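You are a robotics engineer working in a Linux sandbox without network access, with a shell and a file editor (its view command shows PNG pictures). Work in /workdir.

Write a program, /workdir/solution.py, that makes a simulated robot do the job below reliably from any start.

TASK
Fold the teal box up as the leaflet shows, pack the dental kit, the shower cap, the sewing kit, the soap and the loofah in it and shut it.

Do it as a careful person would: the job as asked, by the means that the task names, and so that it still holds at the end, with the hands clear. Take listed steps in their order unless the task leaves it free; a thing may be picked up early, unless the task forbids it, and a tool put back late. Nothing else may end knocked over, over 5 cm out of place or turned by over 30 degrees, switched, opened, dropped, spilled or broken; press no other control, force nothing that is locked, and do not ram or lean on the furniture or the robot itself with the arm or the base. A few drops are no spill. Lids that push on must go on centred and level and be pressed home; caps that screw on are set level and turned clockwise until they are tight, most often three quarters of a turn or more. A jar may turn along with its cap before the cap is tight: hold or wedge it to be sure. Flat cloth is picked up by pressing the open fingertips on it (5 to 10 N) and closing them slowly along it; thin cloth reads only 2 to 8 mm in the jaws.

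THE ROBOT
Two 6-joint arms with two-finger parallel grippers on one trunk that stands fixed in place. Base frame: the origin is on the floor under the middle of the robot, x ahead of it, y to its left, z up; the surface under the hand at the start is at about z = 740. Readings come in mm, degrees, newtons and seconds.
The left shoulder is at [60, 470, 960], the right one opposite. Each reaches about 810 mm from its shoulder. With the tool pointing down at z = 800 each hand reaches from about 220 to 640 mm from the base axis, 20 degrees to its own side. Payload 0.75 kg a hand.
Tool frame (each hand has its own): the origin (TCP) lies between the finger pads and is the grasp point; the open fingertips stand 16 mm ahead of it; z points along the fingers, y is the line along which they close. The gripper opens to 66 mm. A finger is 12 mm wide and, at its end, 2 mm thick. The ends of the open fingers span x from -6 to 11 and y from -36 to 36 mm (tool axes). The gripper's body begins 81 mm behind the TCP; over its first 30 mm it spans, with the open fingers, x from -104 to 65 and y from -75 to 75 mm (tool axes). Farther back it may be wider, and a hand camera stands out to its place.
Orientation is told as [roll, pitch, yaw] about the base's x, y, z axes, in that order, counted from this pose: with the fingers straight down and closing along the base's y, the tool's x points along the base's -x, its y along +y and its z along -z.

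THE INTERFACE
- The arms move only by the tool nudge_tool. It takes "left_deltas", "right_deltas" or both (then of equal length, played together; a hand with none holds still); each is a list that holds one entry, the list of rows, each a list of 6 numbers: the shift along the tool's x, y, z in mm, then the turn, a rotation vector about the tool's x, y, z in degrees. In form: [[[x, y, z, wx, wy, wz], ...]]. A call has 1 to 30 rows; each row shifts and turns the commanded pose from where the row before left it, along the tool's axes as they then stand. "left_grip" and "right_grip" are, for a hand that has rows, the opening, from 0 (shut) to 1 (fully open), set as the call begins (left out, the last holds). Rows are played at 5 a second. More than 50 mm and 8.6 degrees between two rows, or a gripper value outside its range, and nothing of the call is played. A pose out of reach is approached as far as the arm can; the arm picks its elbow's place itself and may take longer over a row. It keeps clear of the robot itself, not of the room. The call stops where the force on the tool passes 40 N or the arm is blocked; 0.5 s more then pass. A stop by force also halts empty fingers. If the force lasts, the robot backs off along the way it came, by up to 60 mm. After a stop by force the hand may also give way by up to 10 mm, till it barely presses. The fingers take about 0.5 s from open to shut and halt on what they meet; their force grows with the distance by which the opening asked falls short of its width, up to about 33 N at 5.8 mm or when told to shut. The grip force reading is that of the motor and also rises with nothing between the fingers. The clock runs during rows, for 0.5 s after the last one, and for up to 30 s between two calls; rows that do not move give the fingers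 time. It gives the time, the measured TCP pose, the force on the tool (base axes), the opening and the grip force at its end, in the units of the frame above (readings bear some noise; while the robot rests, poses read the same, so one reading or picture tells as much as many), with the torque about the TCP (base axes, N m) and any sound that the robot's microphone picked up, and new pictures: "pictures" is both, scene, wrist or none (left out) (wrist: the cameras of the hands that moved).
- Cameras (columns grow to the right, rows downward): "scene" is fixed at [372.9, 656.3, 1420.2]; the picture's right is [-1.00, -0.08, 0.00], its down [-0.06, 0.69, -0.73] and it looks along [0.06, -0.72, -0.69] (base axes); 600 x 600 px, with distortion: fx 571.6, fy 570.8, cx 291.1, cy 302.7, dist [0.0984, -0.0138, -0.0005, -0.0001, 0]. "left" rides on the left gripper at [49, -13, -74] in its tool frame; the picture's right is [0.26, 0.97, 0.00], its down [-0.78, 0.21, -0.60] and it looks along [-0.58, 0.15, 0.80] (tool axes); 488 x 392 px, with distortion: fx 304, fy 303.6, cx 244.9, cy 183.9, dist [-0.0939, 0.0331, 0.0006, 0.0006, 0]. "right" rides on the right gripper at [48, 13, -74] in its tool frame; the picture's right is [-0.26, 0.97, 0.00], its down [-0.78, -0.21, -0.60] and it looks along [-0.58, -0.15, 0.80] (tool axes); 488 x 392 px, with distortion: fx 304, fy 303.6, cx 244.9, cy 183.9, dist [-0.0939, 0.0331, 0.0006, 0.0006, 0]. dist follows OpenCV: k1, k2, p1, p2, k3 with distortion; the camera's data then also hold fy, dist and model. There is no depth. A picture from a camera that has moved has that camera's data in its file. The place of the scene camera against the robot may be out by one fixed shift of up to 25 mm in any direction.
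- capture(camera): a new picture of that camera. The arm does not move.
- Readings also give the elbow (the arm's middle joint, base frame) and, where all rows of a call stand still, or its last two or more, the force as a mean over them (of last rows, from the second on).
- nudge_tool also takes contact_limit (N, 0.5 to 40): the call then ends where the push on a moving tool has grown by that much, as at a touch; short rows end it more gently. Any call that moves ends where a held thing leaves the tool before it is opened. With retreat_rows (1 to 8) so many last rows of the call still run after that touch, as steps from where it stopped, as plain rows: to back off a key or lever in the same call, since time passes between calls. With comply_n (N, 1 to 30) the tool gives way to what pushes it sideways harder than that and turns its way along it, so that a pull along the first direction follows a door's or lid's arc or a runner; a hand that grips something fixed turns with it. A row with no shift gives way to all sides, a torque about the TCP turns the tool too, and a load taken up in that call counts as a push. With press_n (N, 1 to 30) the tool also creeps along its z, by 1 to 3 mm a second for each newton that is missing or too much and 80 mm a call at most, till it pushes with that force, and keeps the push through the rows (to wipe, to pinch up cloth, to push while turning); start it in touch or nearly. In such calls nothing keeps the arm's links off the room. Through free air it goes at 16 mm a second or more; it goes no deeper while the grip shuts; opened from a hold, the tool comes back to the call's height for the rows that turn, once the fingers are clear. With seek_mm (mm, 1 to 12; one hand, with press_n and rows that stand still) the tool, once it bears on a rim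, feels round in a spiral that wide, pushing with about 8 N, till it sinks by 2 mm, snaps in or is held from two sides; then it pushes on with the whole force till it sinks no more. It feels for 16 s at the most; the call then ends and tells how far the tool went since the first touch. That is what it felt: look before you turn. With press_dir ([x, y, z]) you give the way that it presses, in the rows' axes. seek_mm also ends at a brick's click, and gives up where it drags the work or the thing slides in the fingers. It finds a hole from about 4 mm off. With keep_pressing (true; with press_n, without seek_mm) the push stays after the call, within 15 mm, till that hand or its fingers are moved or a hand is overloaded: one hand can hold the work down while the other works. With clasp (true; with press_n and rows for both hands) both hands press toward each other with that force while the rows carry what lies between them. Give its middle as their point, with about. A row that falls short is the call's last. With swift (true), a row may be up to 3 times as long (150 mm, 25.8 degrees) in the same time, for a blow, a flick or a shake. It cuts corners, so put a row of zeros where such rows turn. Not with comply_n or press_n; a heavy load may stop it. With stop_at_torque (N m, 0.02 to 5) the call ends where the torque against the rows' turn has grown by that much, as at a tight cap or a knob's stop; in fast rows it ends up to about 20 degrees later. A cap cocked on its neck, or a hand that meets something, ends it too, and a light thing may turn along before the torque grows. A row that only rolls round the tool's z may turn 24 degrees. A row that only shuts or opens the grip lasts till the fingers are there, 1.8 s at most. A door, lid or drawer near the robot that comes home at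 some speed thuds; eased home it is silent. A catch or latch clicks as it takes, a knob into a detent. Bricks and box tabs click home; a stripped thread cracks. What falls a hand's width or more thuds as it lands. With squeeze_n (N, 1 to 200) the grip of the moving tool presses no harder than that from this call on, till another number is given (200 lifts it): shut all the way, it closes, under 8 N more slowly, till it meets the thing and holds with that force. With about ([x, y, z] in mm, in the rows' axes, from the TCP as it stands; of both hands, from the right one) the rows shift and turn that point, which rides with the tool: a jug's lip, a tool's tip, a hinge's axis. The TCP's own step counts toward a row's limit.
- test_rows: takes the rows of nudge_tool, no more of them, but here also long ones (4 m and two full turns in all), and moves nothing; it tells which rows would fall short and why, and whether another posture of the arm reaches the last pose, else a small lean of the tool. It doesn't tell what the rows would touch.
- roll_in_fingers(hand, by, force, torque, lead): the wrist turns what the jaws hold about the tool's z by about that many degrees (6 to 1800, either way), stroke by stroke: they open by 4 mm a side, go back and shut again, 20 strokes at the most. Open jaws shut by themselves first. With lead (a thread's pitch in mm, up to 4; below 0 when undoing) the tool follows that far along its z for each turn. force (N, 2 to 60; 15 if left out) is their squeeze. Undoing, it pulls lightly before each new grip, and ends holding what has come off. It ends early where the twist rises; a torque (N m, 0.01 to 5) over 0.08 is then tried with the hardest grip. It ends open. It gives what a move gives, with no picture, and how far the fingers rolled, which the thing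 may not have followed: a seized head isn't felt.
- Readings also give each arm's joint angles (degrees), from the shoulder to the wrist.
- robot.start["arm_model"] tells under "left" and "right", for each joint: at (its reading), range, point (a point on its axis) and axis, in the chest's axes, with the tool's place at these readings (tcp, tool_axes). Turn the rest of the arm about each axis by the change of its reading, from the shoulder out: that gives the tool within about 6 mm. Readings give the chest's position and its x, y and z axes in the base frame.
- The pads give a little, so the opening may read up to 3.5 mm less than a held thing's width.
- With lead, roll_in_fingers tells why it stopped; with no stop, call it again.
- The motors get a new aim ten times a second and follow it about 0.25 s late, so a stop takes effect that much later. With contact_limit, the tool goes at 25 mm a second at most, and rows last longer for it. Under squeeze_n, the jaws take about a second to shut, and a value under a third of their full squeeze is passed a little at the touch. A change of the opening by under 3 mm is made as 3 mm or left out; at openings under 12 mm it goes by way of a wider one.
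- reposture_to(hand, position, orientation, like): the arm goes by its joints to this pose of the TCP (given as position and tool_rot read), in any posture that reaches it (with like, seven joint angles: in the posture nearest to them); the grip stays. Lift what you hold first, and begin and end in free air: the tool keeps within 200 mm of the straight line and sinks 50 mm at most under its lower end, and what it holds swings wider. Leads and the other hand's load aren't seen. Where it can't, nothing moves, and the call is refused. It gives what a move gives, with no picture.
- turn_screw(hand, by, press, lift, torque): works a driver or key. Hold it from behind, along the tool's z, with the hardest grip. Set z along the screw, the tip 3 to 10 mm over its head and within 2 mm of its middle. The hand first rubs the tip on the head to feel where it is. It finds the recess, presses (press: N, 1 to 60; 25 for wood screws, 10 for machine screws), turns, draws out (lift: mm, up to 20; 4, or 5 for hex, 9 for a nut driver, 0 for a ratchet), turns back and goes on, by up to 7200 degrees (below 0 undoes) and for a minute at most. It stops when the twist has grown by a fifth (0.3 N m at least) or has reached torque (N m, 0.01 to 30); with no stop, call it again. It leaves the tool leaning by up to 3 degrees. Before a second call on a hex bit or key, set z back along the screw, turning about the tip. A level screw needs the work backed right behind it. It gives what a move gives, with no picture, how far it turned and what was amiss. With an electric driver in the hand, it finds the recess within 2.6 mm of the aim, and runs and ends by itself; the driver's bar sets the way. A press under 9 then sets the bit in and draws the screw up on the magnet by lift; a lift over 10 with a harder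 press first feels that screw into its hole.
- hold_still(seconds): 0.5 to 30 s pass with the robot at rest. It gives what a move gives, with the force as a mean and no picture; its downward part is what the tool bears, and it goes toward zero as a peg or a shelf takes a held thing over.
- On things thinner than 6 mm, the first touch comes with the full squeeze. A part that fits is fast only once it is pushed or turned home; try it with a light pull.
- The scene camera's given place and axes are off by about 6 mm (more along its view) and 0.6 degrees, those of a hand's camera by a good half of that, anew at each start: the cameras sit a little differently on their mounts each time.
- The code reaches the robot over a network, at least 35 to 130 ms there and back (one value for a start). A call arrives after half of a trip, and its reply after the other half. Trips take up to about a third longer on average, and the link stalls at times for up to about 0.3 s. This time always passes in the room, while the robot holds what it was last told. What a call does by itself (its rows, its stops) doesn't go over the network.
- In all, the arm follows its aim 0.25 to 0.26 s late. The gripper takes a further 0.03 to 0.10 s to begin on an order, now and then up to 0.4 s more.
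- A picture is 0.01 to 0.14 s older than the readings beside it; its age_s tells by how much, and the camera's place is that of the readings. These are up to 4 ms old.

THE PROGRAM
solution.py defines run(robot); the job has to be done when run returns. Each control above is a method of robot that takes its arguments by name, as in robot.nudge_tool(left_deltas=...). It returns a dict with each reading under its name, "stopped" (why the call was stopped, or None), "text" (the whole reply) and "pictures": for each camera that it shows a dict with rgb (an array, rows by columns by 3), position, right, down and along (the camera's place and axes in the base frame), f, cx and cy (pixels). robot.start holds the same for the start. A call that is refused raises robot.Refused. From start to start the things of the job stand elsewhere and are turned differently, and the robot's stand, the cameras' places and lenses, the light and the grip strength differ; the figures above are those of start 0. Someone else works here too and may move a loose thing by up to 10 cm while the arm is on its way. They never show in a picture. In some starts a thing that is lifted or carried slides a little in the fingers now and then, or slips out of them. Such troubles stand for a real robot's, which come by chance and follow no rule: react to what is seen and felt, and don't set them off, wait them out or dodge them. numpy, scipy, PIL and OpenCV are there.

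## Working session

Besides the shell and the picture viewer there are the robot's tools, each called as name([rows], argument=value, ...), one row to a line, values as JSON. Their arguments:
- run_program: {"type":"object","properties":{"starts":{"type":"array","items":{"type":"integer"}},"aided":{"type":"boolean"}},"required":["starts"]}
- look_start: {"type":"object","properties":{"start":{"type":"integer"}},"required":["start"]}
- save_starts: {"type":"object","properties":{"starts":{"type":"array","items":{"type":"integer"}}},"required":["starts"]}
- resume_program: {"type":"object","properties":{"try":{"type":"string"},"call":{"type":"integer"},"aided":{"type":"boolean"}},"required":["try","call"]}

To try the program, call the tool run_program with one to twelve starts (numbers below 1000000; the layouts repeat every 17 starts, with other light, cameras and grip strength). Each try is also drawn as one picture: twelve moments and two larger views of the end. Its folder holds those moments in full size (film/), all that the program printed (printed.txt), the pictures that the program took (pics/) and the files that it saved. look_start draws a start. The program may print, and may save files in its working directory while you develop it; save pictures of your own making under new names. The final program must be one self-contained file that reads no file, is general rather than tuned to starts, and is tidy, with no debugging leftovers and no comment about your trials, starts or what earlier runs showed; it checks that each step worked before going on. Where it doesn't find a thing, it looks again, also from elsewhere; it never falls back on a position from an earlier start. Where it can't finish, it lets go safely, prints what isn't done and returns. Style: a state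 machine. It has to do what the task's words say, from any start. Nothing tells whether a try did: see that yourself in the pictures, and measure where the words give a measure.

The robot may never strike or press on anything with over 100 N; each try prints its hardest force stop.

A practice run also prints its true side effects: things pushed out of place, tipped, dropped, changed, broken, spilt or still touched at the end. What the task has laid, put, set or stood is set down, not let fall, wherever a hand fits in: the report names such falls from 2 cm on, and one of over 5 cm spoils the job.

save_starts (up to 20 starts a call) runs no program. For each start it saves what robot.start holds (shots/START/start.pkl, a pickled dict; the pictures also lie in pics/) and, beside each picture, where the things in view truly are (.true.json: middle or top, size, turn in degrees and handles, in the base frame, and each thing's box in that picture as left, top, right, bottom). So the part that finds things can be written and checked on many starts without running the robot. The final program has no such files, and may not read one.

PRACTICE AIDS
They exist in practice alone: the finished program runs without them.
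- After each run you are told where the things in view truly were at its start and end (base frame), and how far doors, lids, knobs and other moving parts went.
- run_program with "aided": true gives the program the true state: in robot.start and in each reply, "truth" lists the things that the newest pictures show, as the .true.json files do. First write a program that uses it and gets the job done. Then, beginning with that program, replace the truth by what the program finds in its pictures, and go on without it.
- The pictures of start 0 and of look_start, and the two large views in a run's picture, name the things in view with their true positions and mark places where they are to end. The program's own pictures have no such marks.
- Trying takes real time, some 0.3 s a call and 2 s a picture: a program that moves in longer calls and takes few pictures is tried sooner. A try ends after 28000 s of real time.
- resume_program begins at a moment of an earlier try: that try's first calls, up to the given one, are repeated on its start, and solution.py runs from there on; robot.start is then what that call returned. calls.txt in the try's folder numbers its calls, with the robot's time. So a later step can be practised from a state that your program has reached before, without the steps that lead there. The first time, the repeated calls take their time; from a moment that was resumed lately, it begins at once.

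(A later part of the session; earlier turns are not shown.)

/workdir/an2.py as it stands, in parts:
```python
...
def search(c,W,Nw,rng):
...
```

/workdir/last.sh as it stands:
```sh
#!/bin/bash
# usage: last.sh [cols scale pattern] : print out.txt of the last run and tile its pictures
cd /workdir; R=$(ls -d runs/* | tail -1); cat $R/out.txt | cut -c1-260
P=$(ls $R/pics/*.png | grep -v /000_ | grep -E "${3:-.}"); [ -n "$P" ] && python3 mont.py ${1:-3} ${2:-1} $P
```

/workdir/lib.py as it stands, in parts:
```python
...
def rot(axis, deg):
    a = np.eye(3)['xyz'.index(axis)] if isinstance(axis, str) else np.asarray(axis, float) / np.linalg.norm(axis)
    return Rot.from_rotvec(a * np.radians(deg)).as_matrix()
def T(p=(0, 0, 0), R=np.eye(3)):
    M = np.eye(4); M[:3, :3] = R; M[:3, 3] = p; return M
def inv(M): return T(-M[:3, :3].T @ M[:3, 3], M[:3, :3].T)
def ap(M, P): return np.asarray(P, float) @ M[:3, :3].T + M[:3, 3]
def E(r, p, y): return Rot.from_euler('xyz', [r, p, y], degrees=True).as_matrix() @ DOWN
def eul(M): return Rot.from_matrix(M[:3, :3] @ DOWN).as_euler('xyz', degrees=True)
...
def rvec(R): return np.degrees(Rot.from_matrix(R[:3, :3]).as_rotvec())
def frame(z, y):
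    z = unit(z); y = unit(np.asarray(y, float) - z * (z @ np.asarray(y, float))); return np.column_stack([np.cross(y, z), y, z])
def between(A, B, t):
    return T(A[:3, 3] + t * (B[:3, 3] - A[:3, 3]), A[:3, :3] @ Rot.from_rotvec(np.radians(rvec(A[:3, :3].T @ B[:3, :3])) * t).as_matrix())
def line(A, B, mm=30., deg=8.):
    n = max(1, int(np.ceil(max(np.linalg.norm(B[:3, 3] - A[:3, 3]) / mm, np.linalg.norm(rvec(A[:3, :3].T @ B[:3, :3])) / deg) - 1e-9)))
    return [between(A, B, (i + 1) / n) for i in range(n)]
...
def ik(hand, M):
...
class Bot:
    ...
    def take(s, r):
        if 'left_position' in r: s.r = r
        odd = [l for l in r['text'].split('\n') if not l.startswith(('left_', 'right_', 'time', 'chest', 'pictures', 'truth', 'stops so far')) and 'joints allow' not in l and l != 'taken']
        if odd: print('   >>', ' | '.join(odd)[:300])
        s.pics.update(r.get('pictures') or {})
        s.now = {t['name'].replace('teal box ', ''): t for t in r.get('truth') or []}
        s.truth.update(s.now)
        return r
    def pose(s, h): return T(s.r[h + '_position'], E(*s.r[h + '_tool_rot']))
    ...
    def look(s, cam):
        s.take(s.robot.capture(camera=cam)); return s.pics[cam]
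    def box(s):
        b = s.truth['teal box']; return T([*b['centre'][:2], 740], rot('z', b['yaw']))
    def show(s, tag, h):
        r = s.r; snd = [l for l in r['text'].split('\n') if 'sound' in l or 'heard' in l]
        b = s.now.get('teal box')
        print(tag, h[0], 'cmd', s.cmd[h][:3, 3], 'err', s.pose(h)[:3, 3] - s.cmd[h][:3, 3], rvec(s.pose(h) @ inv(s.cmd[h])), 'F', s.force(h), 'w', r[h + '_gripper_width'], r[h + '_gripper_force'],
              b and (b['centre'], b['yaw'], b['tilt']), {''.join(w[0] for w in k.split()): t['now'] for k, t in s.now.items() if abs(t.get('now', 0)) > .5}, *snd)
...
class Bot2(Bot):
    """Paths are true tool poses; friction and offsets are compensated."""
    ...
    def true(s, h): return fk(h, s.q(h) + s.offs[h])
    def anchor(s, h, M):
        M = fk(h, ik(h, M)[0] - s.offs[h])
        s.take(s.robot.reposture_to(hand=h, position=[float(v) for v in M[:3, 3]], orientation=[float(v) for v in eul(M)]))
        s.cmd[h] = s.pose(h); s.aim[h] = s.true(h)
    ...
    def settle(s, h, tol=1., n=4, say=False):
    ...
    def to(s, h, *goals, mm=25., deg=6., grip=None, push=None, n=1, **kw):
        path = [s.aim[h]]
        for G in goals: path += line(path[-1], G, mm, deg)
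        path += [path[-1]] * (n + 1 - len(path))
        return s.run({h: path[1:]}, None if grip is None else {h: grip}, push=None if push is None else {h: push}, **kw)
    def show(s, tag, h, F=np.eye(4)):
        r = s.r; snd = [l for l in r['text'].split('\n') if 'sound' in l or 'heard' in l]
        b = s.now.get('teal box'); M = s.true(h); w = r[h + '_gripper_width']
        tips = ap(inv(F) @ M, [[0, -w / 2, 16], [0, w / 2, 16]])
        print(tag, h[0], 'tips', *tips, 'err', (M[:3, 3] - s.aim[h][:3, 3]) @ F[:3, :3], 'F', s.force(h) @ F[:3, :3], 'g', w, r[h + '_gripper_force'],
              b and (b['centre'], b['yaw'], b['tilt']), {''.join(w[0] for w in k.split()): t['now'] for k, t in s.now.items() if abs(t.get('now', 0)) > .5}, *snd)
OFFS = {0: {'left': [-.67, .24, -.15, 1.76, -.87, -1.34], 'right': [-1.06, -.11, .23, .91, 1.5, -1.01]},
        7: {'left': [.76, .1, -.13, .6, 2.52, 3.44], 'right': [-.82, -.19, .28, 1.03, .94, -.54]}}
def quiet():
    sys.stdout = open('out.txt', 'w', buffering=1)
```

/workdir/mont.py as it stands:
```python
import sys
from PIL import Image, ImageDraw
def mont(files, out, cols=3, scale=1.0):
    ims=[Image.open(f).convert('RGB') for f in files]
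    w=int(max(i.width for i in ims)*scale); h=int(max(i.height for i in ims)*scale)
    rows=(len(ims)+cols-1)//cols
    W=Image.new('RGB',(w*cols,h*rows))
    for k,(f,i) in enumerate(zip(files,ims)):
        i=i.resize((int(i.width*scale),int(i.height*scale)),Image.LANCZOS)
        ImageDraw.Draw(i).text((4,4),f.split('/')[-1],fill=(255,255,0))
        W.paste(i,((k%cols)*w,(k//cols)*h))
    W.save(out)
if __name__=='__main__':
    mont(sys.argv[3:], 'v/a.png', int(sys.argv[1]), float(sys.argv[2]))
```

```bash
cd /workdir && stat -c '%y %n' runs/005_start0/calls.txt runs/005_start7/calls.txt runs/005_start0/pics/00[12]* runs/005_start7/pics/00[12]* | head; ls runs/021_start7; cat > solution.py <<'EOF'
import sys; sys.path.insert(0, '/workdir')
from lib import *
def run(robot):
    quiet()
    b = Bot2(robot, OFFS[7]); h = 'left'; g = 'right'; L = 51.5
    B = b.box()
    def hold(z): return B @ T([-50, -20, z], rot('y', -15) @ frame([0, 0, -1], [0, -1, 0])) @ T([-6, 0, -16])
    F = B @ T([101.5, 20, 0])
    def tool(u, w, lean, roll, yaw, pt):
        R = rot('z', yaw) @ rot('x', roll) @ rot('y', lean) @ frame([0, 0, -1], [1, 0, 0])
        return F @ T([u, 0, w], R) @ T(-np.array(pt, float))
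    def push(N, V, pt): return [*(F[:3, :3] @ [-N, 0, -V]), *pt]
    def hpush(N, V): return [*(F[:3, :3] @ [N, 0, -V]), 0, 0, 16]
    print(ik(g, hold(3)), ik(h, tool(L, 0, 7, 0, 0, [0, 33, 16])))
    b.anchor(g, hold(120)); b.anchor(h, tool(L + 5, 120, 7, -3, 10, [6, 33, 16]))
    b.to(g, hold(20), free=True); b.settle(g, n=4); b.to(g, hold(8), mm=5); b.to(g, hold(3), mm=2)
    b.to(g, hold(3), n=3, push=hpush(0, 24)); b.show('hold', g, F)
    c = [6, 33, 16]
    b.to(h, tool(L + 5, 15, 7, -3, 10, c), free=True); b.settle(h, n=4); b.show('over', h, F)
    b.to(h, tool(L + 3, 0, 7, -3, 10, c), mm=4); b.to(h, b.aim[h], n=2, push=push(0, 6, c)); b.show('table', h, F)
    z0 = ap(inv(F) @ b.true(h), c)[2]; print('z0', z0)
    b.run({h: line(b.aim[h], tool(L, z0, 7, -3, 10, c), 1), g: [b.aim[g]] * 3}, push={h: push(10, 3, c), g: hpush(4, 24)}); b.show('edge', h, F)
    b.to(h, tool(L, z0 + 5, 7, 20, 10, c), deg=4, push=push(10, 0, c)); b.show('roll', h, F)
    b.to(h, tool(L, z0 + 5, 7, 20, 0, c), deg=4); b.show('yaw0', h, F)
    c = [-6, 33, 11.6]; F = F @ T([0, -12.8, 0])
    b.to(h, tool(L, z0 + 5, 7, 20, -10, c), deg=4, push=push(10, 0, c)); b.show('yaw-', h, F)
    for th in (10, 15, 20, 25, 30, 40, 50):
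        t = np.radians(th)
        b.to(h, tool(L * np.cos(t) + 1.5 * np.sin(t), z0 + L * np.sin(t), min(15, th), 20, -10, c), deg=4, mm=3, push=push(9, 0, c)); b.show('th%d' % th, h, F)
    b.look('right')
EOF
```

```text
1970-01-01 00:00:00.000000000 +0000 runs/005_start0/calls.txt
1970-01-01 00:00:00.000000000 +0000 runs/005_start7/calls.txt
1970-01-01 00:00:00.000000000 +0000 runs/005_start0/pics/001_left.json
1970-01-01 00:00:00.000000000 +0000 runs/005_start0/pics/001_left.png
1970-01-01 00:00:00.000000000 +0000 runs/005_start7/pics/001_left.json
1970-01-01 00:00:00.000000000 +0000 runs/005_start7/pics/001_left.png
calls.txt
film
film.png
out.txt
pics
printed.txt
solution.py
```

run_program(starts=[7], aided=true)

```text
start 7: the program crashed; ended at 0 s after 1 calls; force stops 0; side effects: none; picture: runs/024_start7/film.png
truly, at the start (base frame, mm): teal box middle [379.0, 50.0, 741.0], turned 11.0 degrees; dental kit middle [334.0, -379.0, 758.0], turned 101.0 degrees; teal box inside top [379.0, 52.0, 743.0], turned 11.0 degrees; shower cap middle [424.0, -411.0, 758.0], turned 101.0 degrees; sewing kit middle [406.0, -317.0, 756.0], turned 101.0 degrees; soap middle [510.0, -395.0, 757.0], turned 101.0 degrees; loofah middle [492.0, -300.0, 759.0], turned 101.0 degrees; teal box left front ear middle [277.0, -85.0, 741.0], turned to -0.0 degrees (shut 90.0, open 0.0); teal box left side middle [255.0, 25.0, 741.0], turned to 0.0 degrees (shut 90.0, open 0.0); teal box front wall middle [402.0, -60.0, 741.0], turned to -0.0 degrees (shut 90.0, open 0.0); teal box wall top middle [407.0, -88.0, 741.0], turned to -0.0 degrees (shut 90.0, open 0.0); teal box inner wall middle [413.0, -116.0, 741.0], turned to -0.0 degrees (shut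 90.0, open 0.0); teal box left back ear middle [233.0, 135.0, 741.0], turned to 0.0 degrees (shut 90.0, open 0.0); teal box back wall middle [357.0, 160.0, 741.0], turned to -0.0 degrees (shut 90.0, open 0.0); teal box right front ear middle [526.0, -35.0, 741.0], turned to -0.0 degrees (shut 90.0, open 0.0); teal box right side middle [504.0, 75.0, 741.0], turned to 0.0 degrees (shut 90.0, open 0.0)
truly, at the end (base frame, mm): teal box middle [379.0, 50.0, 741.0], turned 11.0 degrees; dental kit middle [334.0, -379.0, 758.0], turned 101.0 degrees; teal box inside top [379.0, 52.0, 743.0], turned 11.0 degrees; shower cap middle [424.0, -411.0, 758.0], turned 101.0 degrees; sewing kit middle [406.0, -317.0, 756.0], turned 101.0 degrees; soap middle [510.0, -395.0, 757.0], turned 101.0 degrees; loofah middle [492.0, -300.0, 759.0], turned 101.0 degrees; teal box left front ear middle [277.0, -85.0, 741.0], turned to -0.0 degrees (shut 90.0, open 0.0); teal box left side middle [255.0, 25.0, 741.0], turned to 0.0 degrees (shut 90.0, open 0.0); teal box front wall middle [402.0, -60.0, 741.0], turned to -0.0 degrees (shut 90.0, open 0.0); teal box wall top middle [407.0, -88.0, 741.0], turned to -0.0 degrees (shut 90.0, open 0.0); teal box inner wall middle [413.0, -116.0, 741.0], turned to -0.0 degrees (shut 90.0, open 0.0); teal box left back ear middle [233.0, 135.0, 741.0], turned to 0.0 degrees (shut 90.0, open 0.0); teal box back wall middle [357.0, 160.0, 741.0], turned to -0.0 degrees (shut 90.0, open 0.0); teal box right front ear middle [526.0, -35.0, 741.0], turned to -0.0 degrees (shut 90.0, open 0.0); teal box right side middle [504.0, 75.0, 741.0], turned to 0.0 degrees (shut 90.0, open 0.0)
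truly, parts that move: teal box left front ear turns from 90 (shut) to 0 (open) degrees: -0 at the start, -0 to -0 on the way, -0 at the end; teal box left side turns from 90 (shut) to 0 (open) degrees: 0 at the start, 0 to 0 on the way, 0 at the end; teal box front wall turns from 90 (shut) to 0 (open) degrees: -0 at the start, -0 to -0 on the way, -0 at the end; teal box wall top turns from 90 (shut) to 0 (open) degrees: -0 at the start, -0 to -0 on the way, -0 at the end; teal box inner wall turns from 90 (shut) to 0 (open) degrees: -0 at the start, -0 to -0 on the way, -0 at the end; teal box left back ear turns from 90 (shut) to 0 (open) degrees: 0 at the start, 0 to 0 on the way, 0 at the end; teal box back wall turns from 90 (shut) to 0 (open) degrees: -0 at the start, -0 to -0 on the way, -0 at the end; teal box right front ear turns from 90 (shut) to 0 (open) degrees: -0 at the start, -0 to -0 on the way, -0 at the end
Traceback (most recent call last):
  File "solution.py", line 15, in run
    b.anchor(g, hold(120)); b.anchor(h, tool(L + 5, 120, 7, -3, 10, [6, 33, 16]))
    ~~~~~~~~^^^^^^^^^^^^^^
  File "/workdir/lib.py", line 112, in anchor
    s.take(s.robot.reposture_to(hand=h, position=[float(v) for v in M[:3, 3]], orientation=[float(v) for v in eul(M)]))
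           ~~~~~~~~~~~~~~~~~~~~^^^^^^^^^^^^^^^^^^^^^^^^^^^^^^^^^^^^^^^^^^^^^^^^^^^^^^^^^^^^^^^^^^^^^^^^^^^^^^^^^^^^^^^
Refused: it found no way there; nothing moved
```

```bash
cd /workdir && ./last.sh
```

```text
(array([  66. ,   50.1,   71.4,  -15.9,   50.9, -115.8]), np.float64(524.4846125253463)) (array([-39.1,  66.3,  36.7,  -5.4,  81.5,  41. ]), np.float64(591.0962159416727))
```

```bash
cd /workdir && python3 - <<'EOF'
import pickle
for s in range(17):
    st=pickle.load(open(f'shots/{s}/start.pkl','rb'))
    print(s, st['left_position'], st['left_tool_rot'], st['right_position'], st['right_tool_rot'])
EOF
sed -i 's/    b.anchor(g, hold(120)); b.anchor(h, tool(L + 5, 120, 7, -3, 10, \[6, 33, 16\]))/    b.anchor(h, tool(L + 5, 120, 7, -3, 10, [6, 33, 16])); b.anchor(g, hold(120))/' solution.py
```

```text
0 [287.6, -15.3, 1035.3] [0.9, 0.5, -0.4] [341.3, -459.0, 972.5] [-0.1, 0.7, 0.1]
1 [284.9, -34.5, 977.9] [0.9, 0.5, -0.4] [251.5, -392.7, 1030.2] [-0.2, 0.7, 0.1]
2 [325.5, 136.7, 1018.5] [0.8, 0.5, -0.1] [337.1, -100.9, 994.1] [-0.8, 0.6, 0.3]
3 [339.0, 95.3, 1012.4] [0.8, 0.7, -0.2] [317.9, -153.6, 1050.1] [-0.7, 0.5, 0.2]
4 [351.2, 26.4, 1031.8] [0.9, 0.6, -0.3] [392.1, -339.1, 1006.8] [-0.2, 0.8, 0.1]
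5 [271.9, 97.3, 1069.4] [0.9, 0.5, -0.2] [387.0, -151.5, 973.0] [-0.5, 0.7, 0.2]
6 [443.5, 309.1, 985.2] [0.4, 0.8, -0.2] [332.1, -117.0, 1005.7] [-0.7, 0.6, 0.3]
7 [283.6, -39.3, 943.6] [1.0, 0.6, -0.3] [270.4, -384.7, 1023.2] [-0.4, 0.8, 0.0]
8 [373.3, 186.5, 982.3] [0.7, 0.6, -0.2] [328.7, -127.8, 1042.2] [-0.8, 0.6, 0.3]
9 [353.6, 222.6, 1043.9] [0.7, 0.7, -0.1] [291.4, -602.4, 1072.0] [0.6, 1.0, 0.0]
10 [378.1, 256.2, 1032.6] [0.5, 0.8, -0.1] [331.3, -120.7, 1047.3] [-0.8, 0.6, 0.2]
11 [375.6, 182.2, 987.3] [0.8, 0.7, -0.2] [325.8, -134.2, 1027.3] [-0.8, 0.6, 0.2]
12 [405.8, 324.8, 969.5] [0.4, 0.7, -0.1] [281.6, -60.6, 1072.0] [-0.7, 0.5, 0.4]
13 [348.1, 230.0, 982.4] [0.5, 0.7, -0.1] [335.4, -107.6, 1002.0] [-0.7, 0.6, 0.3]
14 [418.9, 273.7, 1000.6] [0.4, 0.9, -0.1] [275.8, -83.4, 1062.4] [-0.9, 0.5, 0.3]
15 [286.4, -18.2, 944.4] [1.0, 0.4, -0.4] [413.8, -396.7, 1070.7] [-0.1, 0.7, 0.1]
16 [319.3, 150.1, 1024.2] [0.5, 0.7, -0.2] [334.1, -111.4, 1006.5] [-0.8, 0.6, 0.2]
```

run_program(starts=[7], aided=true)

```text
start 7: the program ran to its end; ended at 33 s after 29 calls; force stops 0; side effects: welcome is still touched; picture: runs/025_start7/film.png
truly, at the start (base frame, mm): teal box middle [379.0, 50.0, 741.0], turned 11.0 degrees; dental kit middle [334.0, -379.0, 758.0], turned 101.0 degrees; teal box inside top [379.0, 52.0, 743.0], turned 11.0 degrees; shower cap middle [424.0, -411.0, 758.0], turned 101.0 degrees; sewing kit middle [406.0, -317.0, 756.0], turned 101.0 degrees; soap middle [510.0, -395.0, 757.0], turned 101.0 degrees; loofah middle [492.0, -300.0, 759.0], turned 101.0 degrees; teal box left front ear middle [277.0, -85.0, 741.0], turned to -0.0 degrees (shut 90.0, open 0.0); teal box left side middle [255.0,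 25.0, 741.0], turned to 0.0 degrees (shut 90.0, open 0.0); teal box front wall middle [402.0, -60.0, 741.0], turned to -0.0 degrees (shut 90.0, open 0.0); teal box wall top middle [407.0, -88.0, 741.0], turned to -0.0 degrees (shut 90.0, open 0.0); teal box inner wall middle [413.0, -116.0, 741.0], turned to -0.0 degrees (shut 90.0, open 0.0); teal box left back ear middle [233.0, 135.0, 741.0], turned to 0.0 degrees (shut 90.0, open 0.0); teal box back wall middle [357.0, 160.0, 741.0], turned to -0.0 degrees (shut 90.0, open 0.0); teal box right front ear middle [526.0, -35.0, 741.0], turned to -0.0 degrees (shut 90.0, open 0.0); teal box right side middle [504.0, 75.0, 741.0], turned to 0.0 degrees (shut 90.0, open 0.0)
truly, at the end (base frame, mm): teal box middle [370.0, 53.0, 741.0], turned 13.0 degrees; dental kit middle [334.0, -379.0, 758.0], turned 101.0 degrees; teal box inside top [369.0, 54.0, 743.0], turned 13.0 degrees; shower cap middle [424.0, -411.0, 758.0], turned 101.0 degrees; sewing kit middle [406.0, -317.0, 756.0], turned 101.0 degrees; soap middle [510.0, -395.0, 757.0], turned 101.0 degrees; loofah middle [492.0, -300.0, 759.0], turned 101.0 degrees; teal box left side middle [245.0, 25.0, 742.0], turned to 0.0 degrees (shut 90.0, open 0.0); teal box right side middle [494.0, 81.0, 741.0], turned to -0.0 degrees (shut 90.0, open 0.0); teal box front wall middle [394.0, -57.0, 741.0], turned to -0.0 degrees (shut 90.0, open 0.0); teal box right back ear middle [469.0, 190.0, 742.0], turned to 0.0 degrees (shut 90.0, open 0.0); teal box left front ear middle [271.0, -85.0, 742.0], turned to 0.0 degrees (shut 90.0, open 0.0); teal box back wall middle [345.0, 162.0, 742.0], turned to 0.0 degrees (shut 90.0, open 0.0); teal box wall top middle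 [401.0, -85.0, 742.0], turned to 0.0 degrees (shut 90.0, open 0.0); teal box left back ear middle [221.0, 134.0, 742.0], turned to 0.0 degrees (shut 90.0, open 0.0); teal box inner wall middle [407.0, -113.0, 742.0], turned to 0.0 degrees (shut 90.0, open 0.0)
truly, parts that move: teal box left front ear turns from 90 (shut) to 0 (open) degrees: -0 at the start, -0 to -0 on the way, 0 at the end; teal box left side turns from 90 (shut) to 0 (open) degrees: 0 at the start, 0 to 0 on the way, 0 at the end; teal box front wall turns from 90 (shut) to 0 (open) degrees: -0 at the start, -0 to -0 on the way, -0 at the end; teal box wall top turns from 90 (shut) to 0 (open) degrees: -0 at the start, -0 to -0 on the way, 0 at the end; teal box inner wall turns from 90 (shut) to 0 (open) degrees: -0 at the start, -0 to -0 on the way, 0 at the end; teal box left back ear turns from 90 (shut) to 0 (open) degrees: 0 at the start, 0 to 0 on the way, 0 at the end; teal box back wall turns from 90 (shut) to 0 (open) degrees: -0 at the start, -0 to -0 on the way, 0 at the end; teal box right front ear turns from 90 (shut) to 0 (open) degrees: -0 at the start, -0 to -0 on the way, 0 at the end
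```

```bash
cd /workdir && ./last.sh
```

```text
(array([  66. ,   50.1,   71.4,  -15.9,   50.9, -115.8]), np.float64(524.4846125253463)) (array([-39.1,  66.3,  36.7,  -5.4,  81.5,  41. ]), np.float64(591.0962159416727))
   >> right hand out of reach, approached as far as the arm can: row 2 (row 2: the arm would meet the robot's body; short by 13.0 mm and 2.0 degrees)
   !! None ["right hand out of reach, approached as far as the arm can: row 2 (row 2: the arm would meet the robot's body; short by 13.0 mm and 2.0 degrees)"]
hold r tips [-156.4   -6.1    4.8] [-156.2  -72.1    4.6] err [1.  0.8 3.3] F [ 1.9  2.4 14.3] g 66.0 0.0 ([380.0, 51.0, 741.0], 11.0, 0) {}
over l tips [ -7.5 -17.4  20.8] [57.  -6.5 12.6] err [-0.5 -0.5 -2.6] F [ 2.4 -3.4  0.5] g 66.0 0.0 ([380.0, 51.0, 741.0], 11.0, 0) {}
table l tips [ -9.3 -18.4   8.7] [55.3 -7.8  0.6] err [-0.2 -1.6  0.3] F [-7.3  9.5 10.5] g 66.0 0.0 ([380.0, 51.0, 741.0], 11.0, 0) {}
z0 0.2740870274959022
   >> right hand out of reach, approached as far as the arm can: row 1 (row 1: the arm would meet the robot's body; short by 46.0 mm and 5.0 degrees)
   !! None ["right hand out of reach, approached as far as the arm can: row 1 (row 1: the arm would meet the robot's body; short by 46.0 mm and 5.0 degrees)"]
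edge l tips [-11.2 -17.5   9.6] [53.4 -7.1  1.1] err [ 1.  -0.9  0.7] F [ 8.9 -8.2  0.4] g 66.0 0.0 ([380.0, 51.0, 741.0], 11.0, 0) {}
   reach left 599.9100395246461 [-39.5  70.8  27.4  -5.7  85.9  30. ]
   reach left 612.571912522296 [-40.2  77.8  13.4  -3.9  96.3  28.3]
   reach left 625.2532098378871 [-40.9  77.9  13.4  -2.2  99.5  27.5]
   reach left 637.9008800232017 [-41.5  78.1  13.4  -0.6 102.6  26.7]
   reach left 650.4648275102473 [-42.   78.4  13.4   1.  105.8  26.1]
   reach left 662.8978215438151 [-42.6  78.7  13.4   2.5 108.9  25.6]
   >> left hand out of reach, approached as far as the arm can: row 2 (row 2: joint 2 at its end (1 is at the shoulder); short by 4.0 mm and 4.0 degrees)
   !! None ['left hand out of reach, approached as far as the arm can: row 2 (row 2: joint 2 at its end (1 is at the shoulder); short by 4.0 mm and 4.0 degrees)']
roll l tips [-17.3 -17.1  19.1] [46.7 -4.   9.7] err [-6.3  7.2  8.3] F [-10.2  25.3   4.8] g 66.0 0.5 ([374.0, 52.0, 741.0], 12.0, 0) {'rs': 10.3}
   reach left 660.3968822630272 [-42.9  78.7  13.4   3.7 108.8  28.7]
   reach left 657.6778716832536 [-43.2  78.7  13.4   4.8 108.5  31.9]
   reach left 654.7429928337091 [-43.6  78.7  13.4   5.9 108.2  35. ]
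   >> left hand out of reach, approached as far as the arm can: row 2 (row 2: joint 2 at its end (1 is at the shoulder); short by 19.0 mm and 7.0 degrees)
   !! None ['left hand out of reach, approached as far as the arm can: row 2 (row 2: joint 2 at its end (1 is at the shoulder); short by 19.0 mm and 7.0 degrees)']
yaw0 l tips [-77.8 -30.1  17.3] [-12.9 -23.6   7.1] err [-63.5 -16.    6. ] F [-4.4  6.6  5.6] g 66.0 0.1 ([369.0, 53.0, 741.0], 13.0, 0) {}
   reach left 652.031222893804 [-43.8  78.7  13.4   7.  107.9  38.3]
   reach left 649.1018748013868 [-44.1  78.7  13.4   8.1 107.5  41.5]
   reach left 645.9589134748675 [-44.3  78.7  13.4   9.1 107.   44.6]
   >> left hand out of reach, approached as far as the arm can: row 1 (row 1: joint 2 at its end (1 is at the shoulder); short by 6.0 mm and 3.0 degrees)
   !! None ['left hand out of reach, approached as far as the arm can: row 1 (row 1: joint 2 at its end (1 is at the shoulder); short by 6.0 mm and 3.0 degrees)']
yaw- l tips [-73.4  -5.6  18.1] [-8.4 -0.5  8. ] err [-58.9 -11.    6.8] F [-11.2  15.1   6.3] g 66.0 0.1 ([369.0, 53.0, 741.0], 13.0, 0) {}
   reach left 649.7543890797884 [-44.   78.5  13.4   8.2 108.2  44.7]
   reach left 653.5327766944969 [-43.7  78.4  13.4   7.2 109.4  44.7]
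   >> left hand out of reach, approached as far as the arm can: row 1 (row 1: joint 2 at its end (1 is at the shoulder); short by 4.0 mm and 3.0 degrees)
   !! None ['left hand out of reach, approached as far as the arm can: row 1 (row 1: joint 2 at its end (1 is at the shoulder); short by 4.0 mm and 3.0 degrees)']
th10 l tips [-72.5   5.2  13.4] [-7.3  7.5  3.5] err [-58.3  -1.6  -3.4] F [-7.4 13.7  5.6] g 66.0 0.1 ([369.0, 53.0, 741.0], 13.0, 0) {}
   reach left 657.7539676915485 [-43.3  78.2  13.4   6.  110.6  44.6]
   reach left 661.9417378137135 [-42.9  78.1  13.4   4.9 111.9  44.6]
   reach left 666.0918295944439 [-42.6  78.1  13.4   3.8 113.1  44.5]
   >> left hand out of reach, approached as far as the arm can: row 1 (row 1: joint 2 at its end (1 is at the shoulder); short by 4.0 mm and 3.0 degrees)
   !! None ['left hand out of reach, approached as far as the arm can: row 1 (row 1: joint 2 at its end (1 is at the shoulder); short by 4.0 mm and 3.0 degrees)']
th15 l tips [-71.9  16.9  25.4] [-6.9 14.6 14.5] err [-58.4   8.1   1.1] F [-7.3 12.9  6.7] g 66.0 0.0 ([369.0, 53.0, 741.0], 13.0, 0) {}
   reach left 665.7168989700863 [-42.6  77.9  13.4   3.8 113.3  44.5]
   reach left 665.3492207011669 [-42.7  77.7  13.4   3.8 113.5  44.4]
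   >> left hand out of reach, approached as far as the arm can: row 1 (row 1: joint 2 at its end (1 is at the shoulder); short by 5.0 mm and 3.0 degrees)
   !! None ['left hand out of reach, approached as far as the arm can: row 1 (row 1: joint 2 at its end (1 is at the shoulder); short by 5.0 mm and 3.0 degrees)']
th20 l tips [-74.1  25.5  28.4] [-9.4 20.5 15.9] err [-59.4  14.9  -1.2] F [-7.9 12.   4.8] g 66.0 0.0 ([370.0, 53.0, 741.0], 13.0, 0) {}
   reach left 664.8784782338043 [-42.7  77.5  13.4   3.7 113.7  44.4]
   reach left 664.4148464691257 [-42.8  77.3  13.4   3.7 113.8  44.3]
   >> left hand out of reach, approached as far as the arm can: row 1 (row 1: joint 2 at its end (1 is at the shoulder); short by 4.0 mm and 2.0 degrees)
   !! None ['left hand out of reach, approached as far as the arm can: row 1 (row 1: joint 2 at its end (1 is at the shoulder); short by 4.0 mm and 2.0 degrees)']
th25 l tips [-75.6  31.2  39.1] [-11.4  25.   25.2] err [-59.4  19.5   4.6] F [-17.5  27.    7.3] g 66.0 0.0 ([370.0, 53.0, 741.0], 13.0, 0) {}
   reach left 663.8513762228813 [-42.8  77.2  13.4   3.7 114.   44.3]
   reach left 663.2948588435326 [-42.9  77.   13.4   3.7 114.2  44.2]
   >> left hand out of reach, approached as far as the arm can: row 1 (row 1: joint 2 at its end (1 is at the shoulder); short by 5.0 mm and 3.0 degrees)
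   !! None ['left hand out of reach, approached as far as the arm can: row 1 (row 1: joint 2 at its end (1 is at the shoulder); short by 5.0 mm and 3.0 degrees)']
th30 l tips [-76.6  39.3  41.5] [-13.   30.8  26.2] err [-58.7  26.    2.1] F [-4.1  6.6  5.8] g 66.0 0.1 ([370.0, 53.0, 741.0], 13.0, 0) {}
   reach left 662.3611039947561 [-43.   76.8  13.4   3.6 114.4  44.1]
   reach left 661.4392056230225 [-43.1  76.6  13.4   3.6 114.6  44. ]
   reach left 660.5292133724672 [-43.3  76.3  13.4   3.5 114.8  43.9]
   >> left hand out of reach, approached as far as the arm can: row 1 (row 1: joint 2 at its end (1 is at the shoulder); short by 9.0 mm and 3.0 degrees)
   !! None ['left hand out of reach, approached as far as the arm can: row 1 (row 1: joint 2 at its end (1 is at the shoulder); short by 9.0 mm and 3.0 degrees)']
th40 l tips [-78.2  42.   44.9] [-14.8  33.3  28.8] err [-55.3  28.3  -2.4] F [-14.9  22.3   5.5] g 66.0 0.0 ([370.0, 53.0, 741.0], 13.0, 0) {}
   reach left 659.384001783872 [-43.4  76.2  13.4   3.5 115.   43.7]
   reach left 658.2500103891861 [-43.5  76.   13.4   3.4 115.2  43.6]
   reach left 657.1272972758026 [-43.7  75.8  13.4   3.4 115.4  43.4]
   >> left hand out of reach, approached as far as the arm can: row 1 (row 1: joint 2 at its end (1 is at the shoulder); short by 8.0 mm and 1.0 degrees)
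   !! None ['left hand out of reach, approached as far as the arm can: row 1 (row 1: joint 2 at its end (1 is at the shoulder); short by 8.0 mm and 1.0 degrees)']
th50 l tips [-79.2  44.6  52.6] [-16.1  35.4  35.7] err [-50.2  30.5  -1.5] F [-14.7  23.    5.4] g 66.0 0.1 ([370.0, 53.0, 741.0], 13.0, 0) {}
```

```bash
cd /workdir && cat runs/025_start7/calls.txt | cut -c1-150 | head -20; ls runs/025_start7/film; python3 mont.py 2 1 runs/025_start7/film/*0[57]*.png
```

```text
1 1.9 s reposture_to
2 4.5 s reposture_to
3 5.9 s nudge_tool
4 7.2 s nudge_tool
5 8.6 s nudge_tool
6 9.9 s nudge_tool
7 11.3 s nudge_tool
8 12.4 s nudge_tool
9 13.6 s nudge_tool
10 14.6 s nudge_tool
11 15.9 s nudge_tool
12 17.3 s nudge_tool
13 18.6 s nudge_tool
14 20.0 s nudge_tool
15 21.3 s nudge_tool
16 22.7 s nudge_tool
17 23.7 s nudge_tool
18 24.4 s nudge_tool
19 25.4 s nudge_tool
20 26.4 s nudge_tool
00_0s.png
01_6s.png
02_6s.png
03_11s.png
04_11s.png
05_17s.png
06_17s.png
07_23s.png
08_23s.png
09_28s.png
10_28s.png
11_33s.png
```

View /workdir/runs/025_start7/film.png

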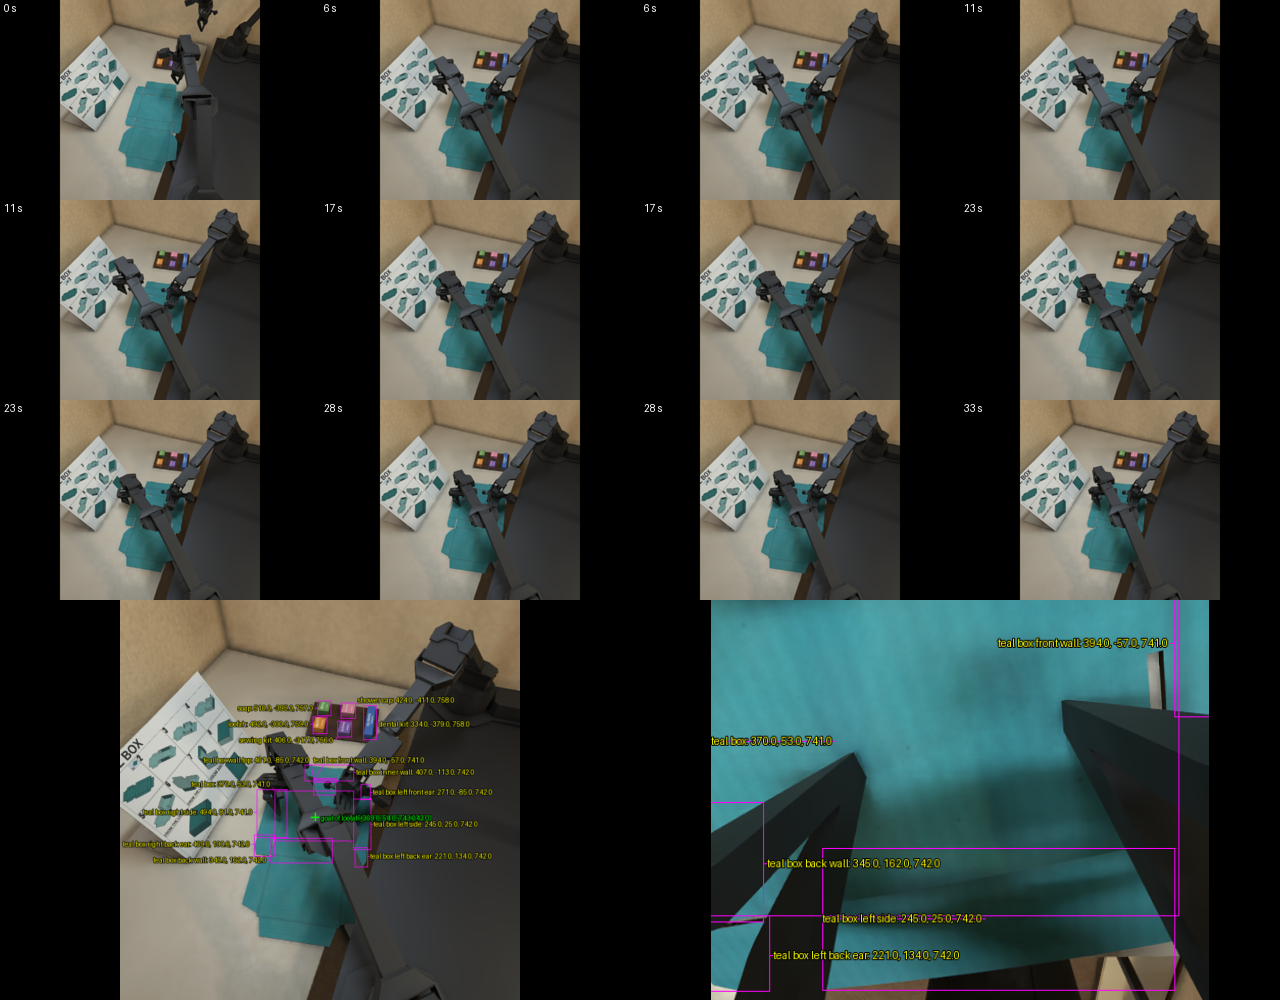

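```bash
cd /workdir && cat > solution.py <<'EOF'
import sys; sys.path.insert(0, '/workdir')
from lib import *
import pickle, re
def run(robot):
    quiet()
    b = Bot2(robot, OFFS[7]); h = 'right'; log = []
    b.take(robot.reposture_to(hand='left', position=[450, 470, 1000], orientation=[0, 0, 0]))
    b.take(robot.reposture_to(hand=h, position=[420, -150, 1000], orientation=[0, 0, 0]))
    b.cmd[h] = b.pose(h)
    def test(path):
        A = b.cmd[h]; rows = []
        for B in path:
            d = inv(A) @ B; rows.append([float(v) for v in (*d[:3, 3], *rvec(d))]); A = B
        return robot.test_rows(right_deltas=[rows])
    r = test([T([420, -150, 760], E(0, 0, 0))] + [T([x, -150, 760], E(0, 0, 0)) for x in range(260, 150, -10)])
    print(r.keys(), r['text'])
    t0 = time.time()
    for z in (720, 756, 790, 830):
        for tilt, az in ((0, 0), (20, 0), (20, 90), (20, 180), (35, 90), (35, 135), (35, 180)):
            for yaw in range(-120, 211, 30):
                R = rot('z', az) @ rot('y', -tilt) @ rot('z', -az) @ E(0, 0, yaw)
                path = [T([420, -150, 950], between(T(R=E(0, 0, 0)), T(R=E(0, 0, yaw / 2)), 1)[:3, :3]), T([420, -150, 950], R)] + [T([x, -150, z], R) for x in range(420, 140, -10)]
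                if z != 756 and (tilt not in (0, 20) or yaw % 60): continue
                log.append((path, test(path)['text']))
    print(time.time() - t0, len(log))
    pickle.dump(log, open('log.pkl', 'wb'))
    print(log[5][1], log[40][1])
EOF
```

```text
(no output)
```

run_program(starts=[7])

```text
start 7: the program ran to its end; ended at 11 s after 159 calls; force stops 0; side effects: none; picture: runs/026_start7/film.png
truly, at the start (base frame, mm): teal box middle [379.0, 50.0, 741.0], turned 11.0 degrees; dental kit middle [334.0, -379.0, 758.0], turned 101.0 degrees; teal box inside top [379.0, 52.0, 743.0], turned 11.0 degrees; shower cap middle [424.0, -411.0, 758.0], turned 101.0 degrees; sewing kit middle [406.0, -317.0, 756.0], turned 101.0 degrees; soap middle [510.0, -395.0, 757.0], turned 101.0 degrees; loofah middle [492.0, -300.0, 759.0], turned 101.0 degrees; teal box left front ear middle [277.0, -85.0, 741.0], turned to -0.0 degrees (shut 90.0, open 0.0); teal box left side middle [255.0, 25.0, 741.0], turned to 0.0 degrees (shut 90.0, open 0.0); teal box front wall middle [402.0, -60.0, 741.0], turned to -0.0 degrees (shut 90.0, open 0.0); teal box wall top middle [407.0, -88.0, 741.0], turned to -0.0 degrees (shut 90.0, open 0.0); teal box inner wall middle [413.0, -116.0, 741.0], turned to -0.0 degrees (shut 90.0, open 0.0); teal box left back ear middle [233.0, 135.0, 741.0], turned to 0.0 degrees (shut 90.0, open 0.0); teal box back wall middle [357.0, 160.0, 741.0], turned to -0.0 degrees (shut 90.0, open 0.0); teal box right front ear middle [526.0, -35.0, 741.0], turned to -0.0 degrees (shut 90.0, open 0.0); teal box right side middle [504.0, 75.0, 741.0], turned to 0.0 degrees (shut 90.0, open 0.0)
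truly, at the end (base frame, mm): teal box middle [379.0, 50.0, 741.0], turned 11.0 degrees; dental kit middle [334.0, -379.0, 758.0], turned 101.0 degrees; teal box inside top [379.0, 52.0, 743.0], turned 11.0 degrees; shower cap middle [424.0, -411.0, 758.0], turned 101.0 degrees; sewing kit middle [406.0, -317.0, 756.0], turned 101.0 degrees; soap middle [510.0, -395.0, 757.0], turned 101.0 degrees; loofah middle [492.0, -300.0, 759.0], turned 101.0 degrees; teal box inner wall middle [413.0, -116.0, 741.0], turned to -0.0 degrees (shut 90.0, open 0.0); teal box wall top middle [407.0, -88.0, 741.0], turned to -0.0 degrees (shut 90.0, open 0.0); teal box front wall middle [402.0, -60.0, 741.0], turned to -0.0 degrees (shut 90.0, open 0.0); teal box left front ear middle [277.0, -85.0, 741.0], turned to -0.0 degrees (shut 90.0, open 0.0); teal box right front ear middle [526.0, -35.0, 741.0], turned to -0.0 degrees (shut 90.0, open 0.0); teal box lid flap middle [315.0, 366.0, 741.0], turned to 0.0 degrees (shut 90.0, open 0.0); teal box right lid wing middle [450.0, 292.0, 741.0], turned to 0.0 degrees (shut 90.0, open 0.0); sundries board middle [425.0, -362.0, 744.0], turned 101.0 degrees; teal box lid middle [336.0, 265.0, 741.0], turned to -0.0 degrees (shut 90.0, open 0.0)
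truly, parts that move: teal box left front ear turns from 90 (shut) to 0 (open) degrees: -0 at the start, -0 to -0 on the way, -0 at the end; teal box left side turns from 90 (shut) to 0 (open) degrees: 0 at the start, 0 to 0 on the way, 0 at the end; teal box front wall turns from 90 (shut) to 0 (open) degrees: -0 at the start, -0 to -0 on the way, -0 at the end; teal box wall top turns from 90 (shut) to 0 (open) degrees: -0 at the start, -0 to -0 on the way, -0 at the end; teal box inner wall turns from 90 (shut) to 0 (open) degrees: -0 at the start, -0 to -0 on the way, -0 at the end; teal box left back ear turns from 90 (shut) to 0 (open) degrees: 0 at the start, 0 to 0 on the way, 0 at the end; teal box back wall turns from 90 (shut) to 0 (open) degrees: -0 at the start, -0 to -0 on the way, -0 at the end; teal box right front ear turns from 90 (shut) to 0 (open) degrees: -0 at the start, -0 to -0 on the way, -0 at the end
```

```bash
cd /workdir && cat $(ls -d runs/* | tail -1)/out.txt | cut -c1-1200
```

```text
dict_keys(['stopped', 'text', 'right hand would fall short', 'pictures']) right hand would fall short: row 6, 7, 8, 9, 10, 11, 12 (row 6: the arm would meet the robot's body; short by 10.0 mm and 0.0 degrees; no clear posture reaches the last pose from here)
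25.512617826461792 156
right hand would fall short: row 17, 18, 19, 20, 21, 22, 23, 24, 25, 26, 27, 28, 29, 30 (row 17: the arm would meet the robot's body; short by 5.0 mm and 0.0 degrees; no clear posture reaches the last pose from here) right hand would fall short: row 20, 21, 22, 23, 24, 25, 26, 27, 28, 29, 30 (row 20: the arm would meet the robot's body; short by 13.0 mm and 0.0 degrees; no clear posture reaches the last pose from here)
```

```bash
cd /workdir && cat > an4.py <<'EOF'
from lib import *
import pickle, re
log = pickle.load(open('runs/026_start7/log.pkl','rb'))
i=0
for z in (720, 756, 790, 830):
    for tilt, az in ((0, 0), (20, 0), (20, 90), (20, 180), (35, 90), (35, 135), (35, 180)):
        o=[]
        for yaw in range(-120, 211, 30):
            if z != 756 and (tilt not in (0, 20) or yaw % 60): continue
            path,t=log[i]; i+=1
            m=re.search(r'\(row (\d+): ([^;]*); short by ([\d.]+)',t)
            if not m: o.append('--'); continue
            k=int(m[1])-1
            o.append('%d%s'%(path[k][0,3]+float(m[3]), '' if 'body' in m[2] else '?'))
        if o: print(z,tilt,az,*o, ' zdir', (rot('z', az) @ rot('y', -tilt) @ rot('z', -az) @ E(0, 0, 0))[:,2]*10)
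EOF
python3 an4.py
```

```text
720 0 0 262? 247 239 247 250 285  zdir [  0.   0. -10.]
720 20 0 616? 274 263 274 283 321  zdir [ 3.4  0.  -9.4]
720 20 90 250 246 239 248 250 291?  zdir [ 0.   3.4 -9.4]
720 20 180 216 218 206 218 217 181  zdir [-3.4  0.  -9.4]
756 0 0 272? 250 248 228 233 230 246 249 249 228 200 228  zdir [  0.   0. -10.]
756 20 0 578? 332? 275 255 263 261 275 277 277 314 321 315  zdir [ 3.4  0.  -9.4]
756 20 90 246 250 247 227 234 238 242 250 249 231 210 421?  zdir [ 0.   3.4 -9.4]
756 20 180 217 215 217 207 184 207 219 216 217 205 181 456?  zdir [-3.4  0.  -9.4]
756 35 90 249 250 248 227 239 238 246 250 251? 381? 561? 421?  zdir [ 0.   5.7 -8.2]
756 35 135 213 214 215 206 185 200 214 214 215 205 311? 422?  zdir [-4.1  4.1 -8.2]
756 35 180 206 210 210 200 181 200 210 210 206 196 178 481?  zdir [-5.7  0.  -8.2]
790 0 0 272? 236 197 236 236 198  zdir [  0.   0. -10.]
790 20 0 541? 254 217 254 254 217  zdir [ 3.4  0.  -9.4]
790 20 90 236 239 202 235 238 202  zdir [ 0.   3.4 -9.4]
790 20 180 215 215 188 215 215 182  zdir [-3.4  0.  -9.4]
830 0 0 272? 216 186 216 215 182  zdir [  0.   0. -10.]
830 20 0 501? 228 189 228 229 185  zdir [ 3.4  0.  -9.4]
830 20 90 211 219 190 215 218 189  zdir [ 0.   3.4 -9.4]
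830 20 180 209 212 189 212 210 182  zdir [-3.4  0.  -9.4]
```

```bash
cd /workdir && cat > an5.py <<'EOF'
from lib import *
import pickle, re, itertools
from scipy.optimize import least_squares
log = pickle.load(open('runs/026_start7/log.pkl','rb'))
D=[]
for path,t in log:
    m=re.search(r'\(row (\d+): ([^;]*); short by ([\d.]+)',t)
    if m and 'body' in m[2]:
        k=int(m[1])-1; D.append((path[k], path[k][0,3]+float(m[3])))
def solid(a,b):
    # two rectangles (z,x0,x1,y)
    return np.array([[x,s*r[3],r[0]] for r in (a,b) for x in r[1:3] for s in (-1,1)])
def parts(p):
    return [solid((16,-6,6,35),(-70,-p[2],p[3],p[4])), solid((-p[5],-p[6],p[7],p[8]),(-p[9],-p[6],p[7],p[8])),
            solid((-p[10],30,p[11],p[12]),(-110,30,p[11],p[12])), solid((-p[13],-p[14],-50,p[15]),(-135,-p[16],-50,p[15])), solid((-110,-p[17],p[17],p[17]),(-230,-p[17],p[17],p[17]))]
def bound(p,M):
    best=-1e9
    for V in parts(p):
        W=V@M[:3,:3].T+[0,0,M[2,3]]
        i,j=np.triu_indices(len(W),1); a,b=W[i],W[j]
        t=(p[1]-a[:,2])/(b[:,2]-a[:,2]+1e-9); ok=(t>0)&(t<1)
        xs=np.r_[W[W[:,2]<p[1],0],(a+t[:,None]*(b-a))[ok,0]]
        if len(xs): best=max(best,p[0]-xs.min())
    return best
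p0=np.array([174,845,25,25,58, 75,30,30,75,111, 65,62,25, 92,104,21,104, 30.])
f=least_squares(lambda p:np.r_[[bound(p,M)-x for M,x in D],(p-p0)/8],p0,loss='soft_l1',f_scale=2,diff_step=.01)
print(f.x); r=f.fun[:len(D)]; print(np.percentile(r,[0,5,25,50,75,95,100]))
for (M,x),e in zip(D,r):
    if abs(e)>7: print(M[2,3],eul(M),x,e)
EOF
python3 an5.py
```

```text
[172.9 833.7  29.1  30.5  68.4  76.4  19.3 -16.4  76.7  96.   75.   61.7   3.4 102.9 105.5  18.8 115.5  41. ]
[-8.1 -4.4 -1.3 -0.1  1.4  6.1 12.9]
756.0 [ 17.5  -9.8 -61.5] 275.0 -8.1413098275072
756.0 [-17.5  -9.8  61.5] 275.0 -8.1413098275072
756.0 [-20.   0. 180.] 210.0 -8.023272927091199
756.0 [  0. -35. 180.] 178.0 9.004081008847976
790.0 [ 17.5  -9.8 -61.5] 254.0 12.8586901724928
790.0 [-17.5  -9.8  61.5] 254.0 12.8586901724928
790.0 [-17.5   9.8 118.5] 254.0 12.179037405062275
```

```bash
cd /workdir && python3 - <<'EOF'
import pickle
L=pickle.load(open('layouts.pkl','rb'))
for s,(c,al) in L.items():
    print(s,[ (k,t['centre'][:2],t.get('yaw')) for k,t in al.items() if not k.startswith('teal') and k not in ('dental kit','soap','loofah','shower cap','sewing kit')])
EOF
python3 top.py > /dev/null
```

```text
0 [('sundries board', [359.0, -322.0], 85.0)]
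1 [('sundries board', [309.0, -355.0], 158.0)]
2 [('sundries board', [530.0, -71.0], -25.0)]
3 []
4 [('sundries board', [501.0, -302.0], -2.0)]
5 [('sundries board', [542.0, -89.0], -137.0)]
6 [('welcome box leaflet', [571.0, 509.0], -47.0), ('sundries board', [501.0, -42.0], 142.0)]
7 []
8 []
9 []
10 []
11 []
12 [('welcome box leaflet', [629.0, 454.0], -48.0)]
13 []
14 [('welcome box leaflet', [624.0, 440.0], -29.0)]
15 []
16 [('sundries board', [551.0, -56.0], -68.0)]
```

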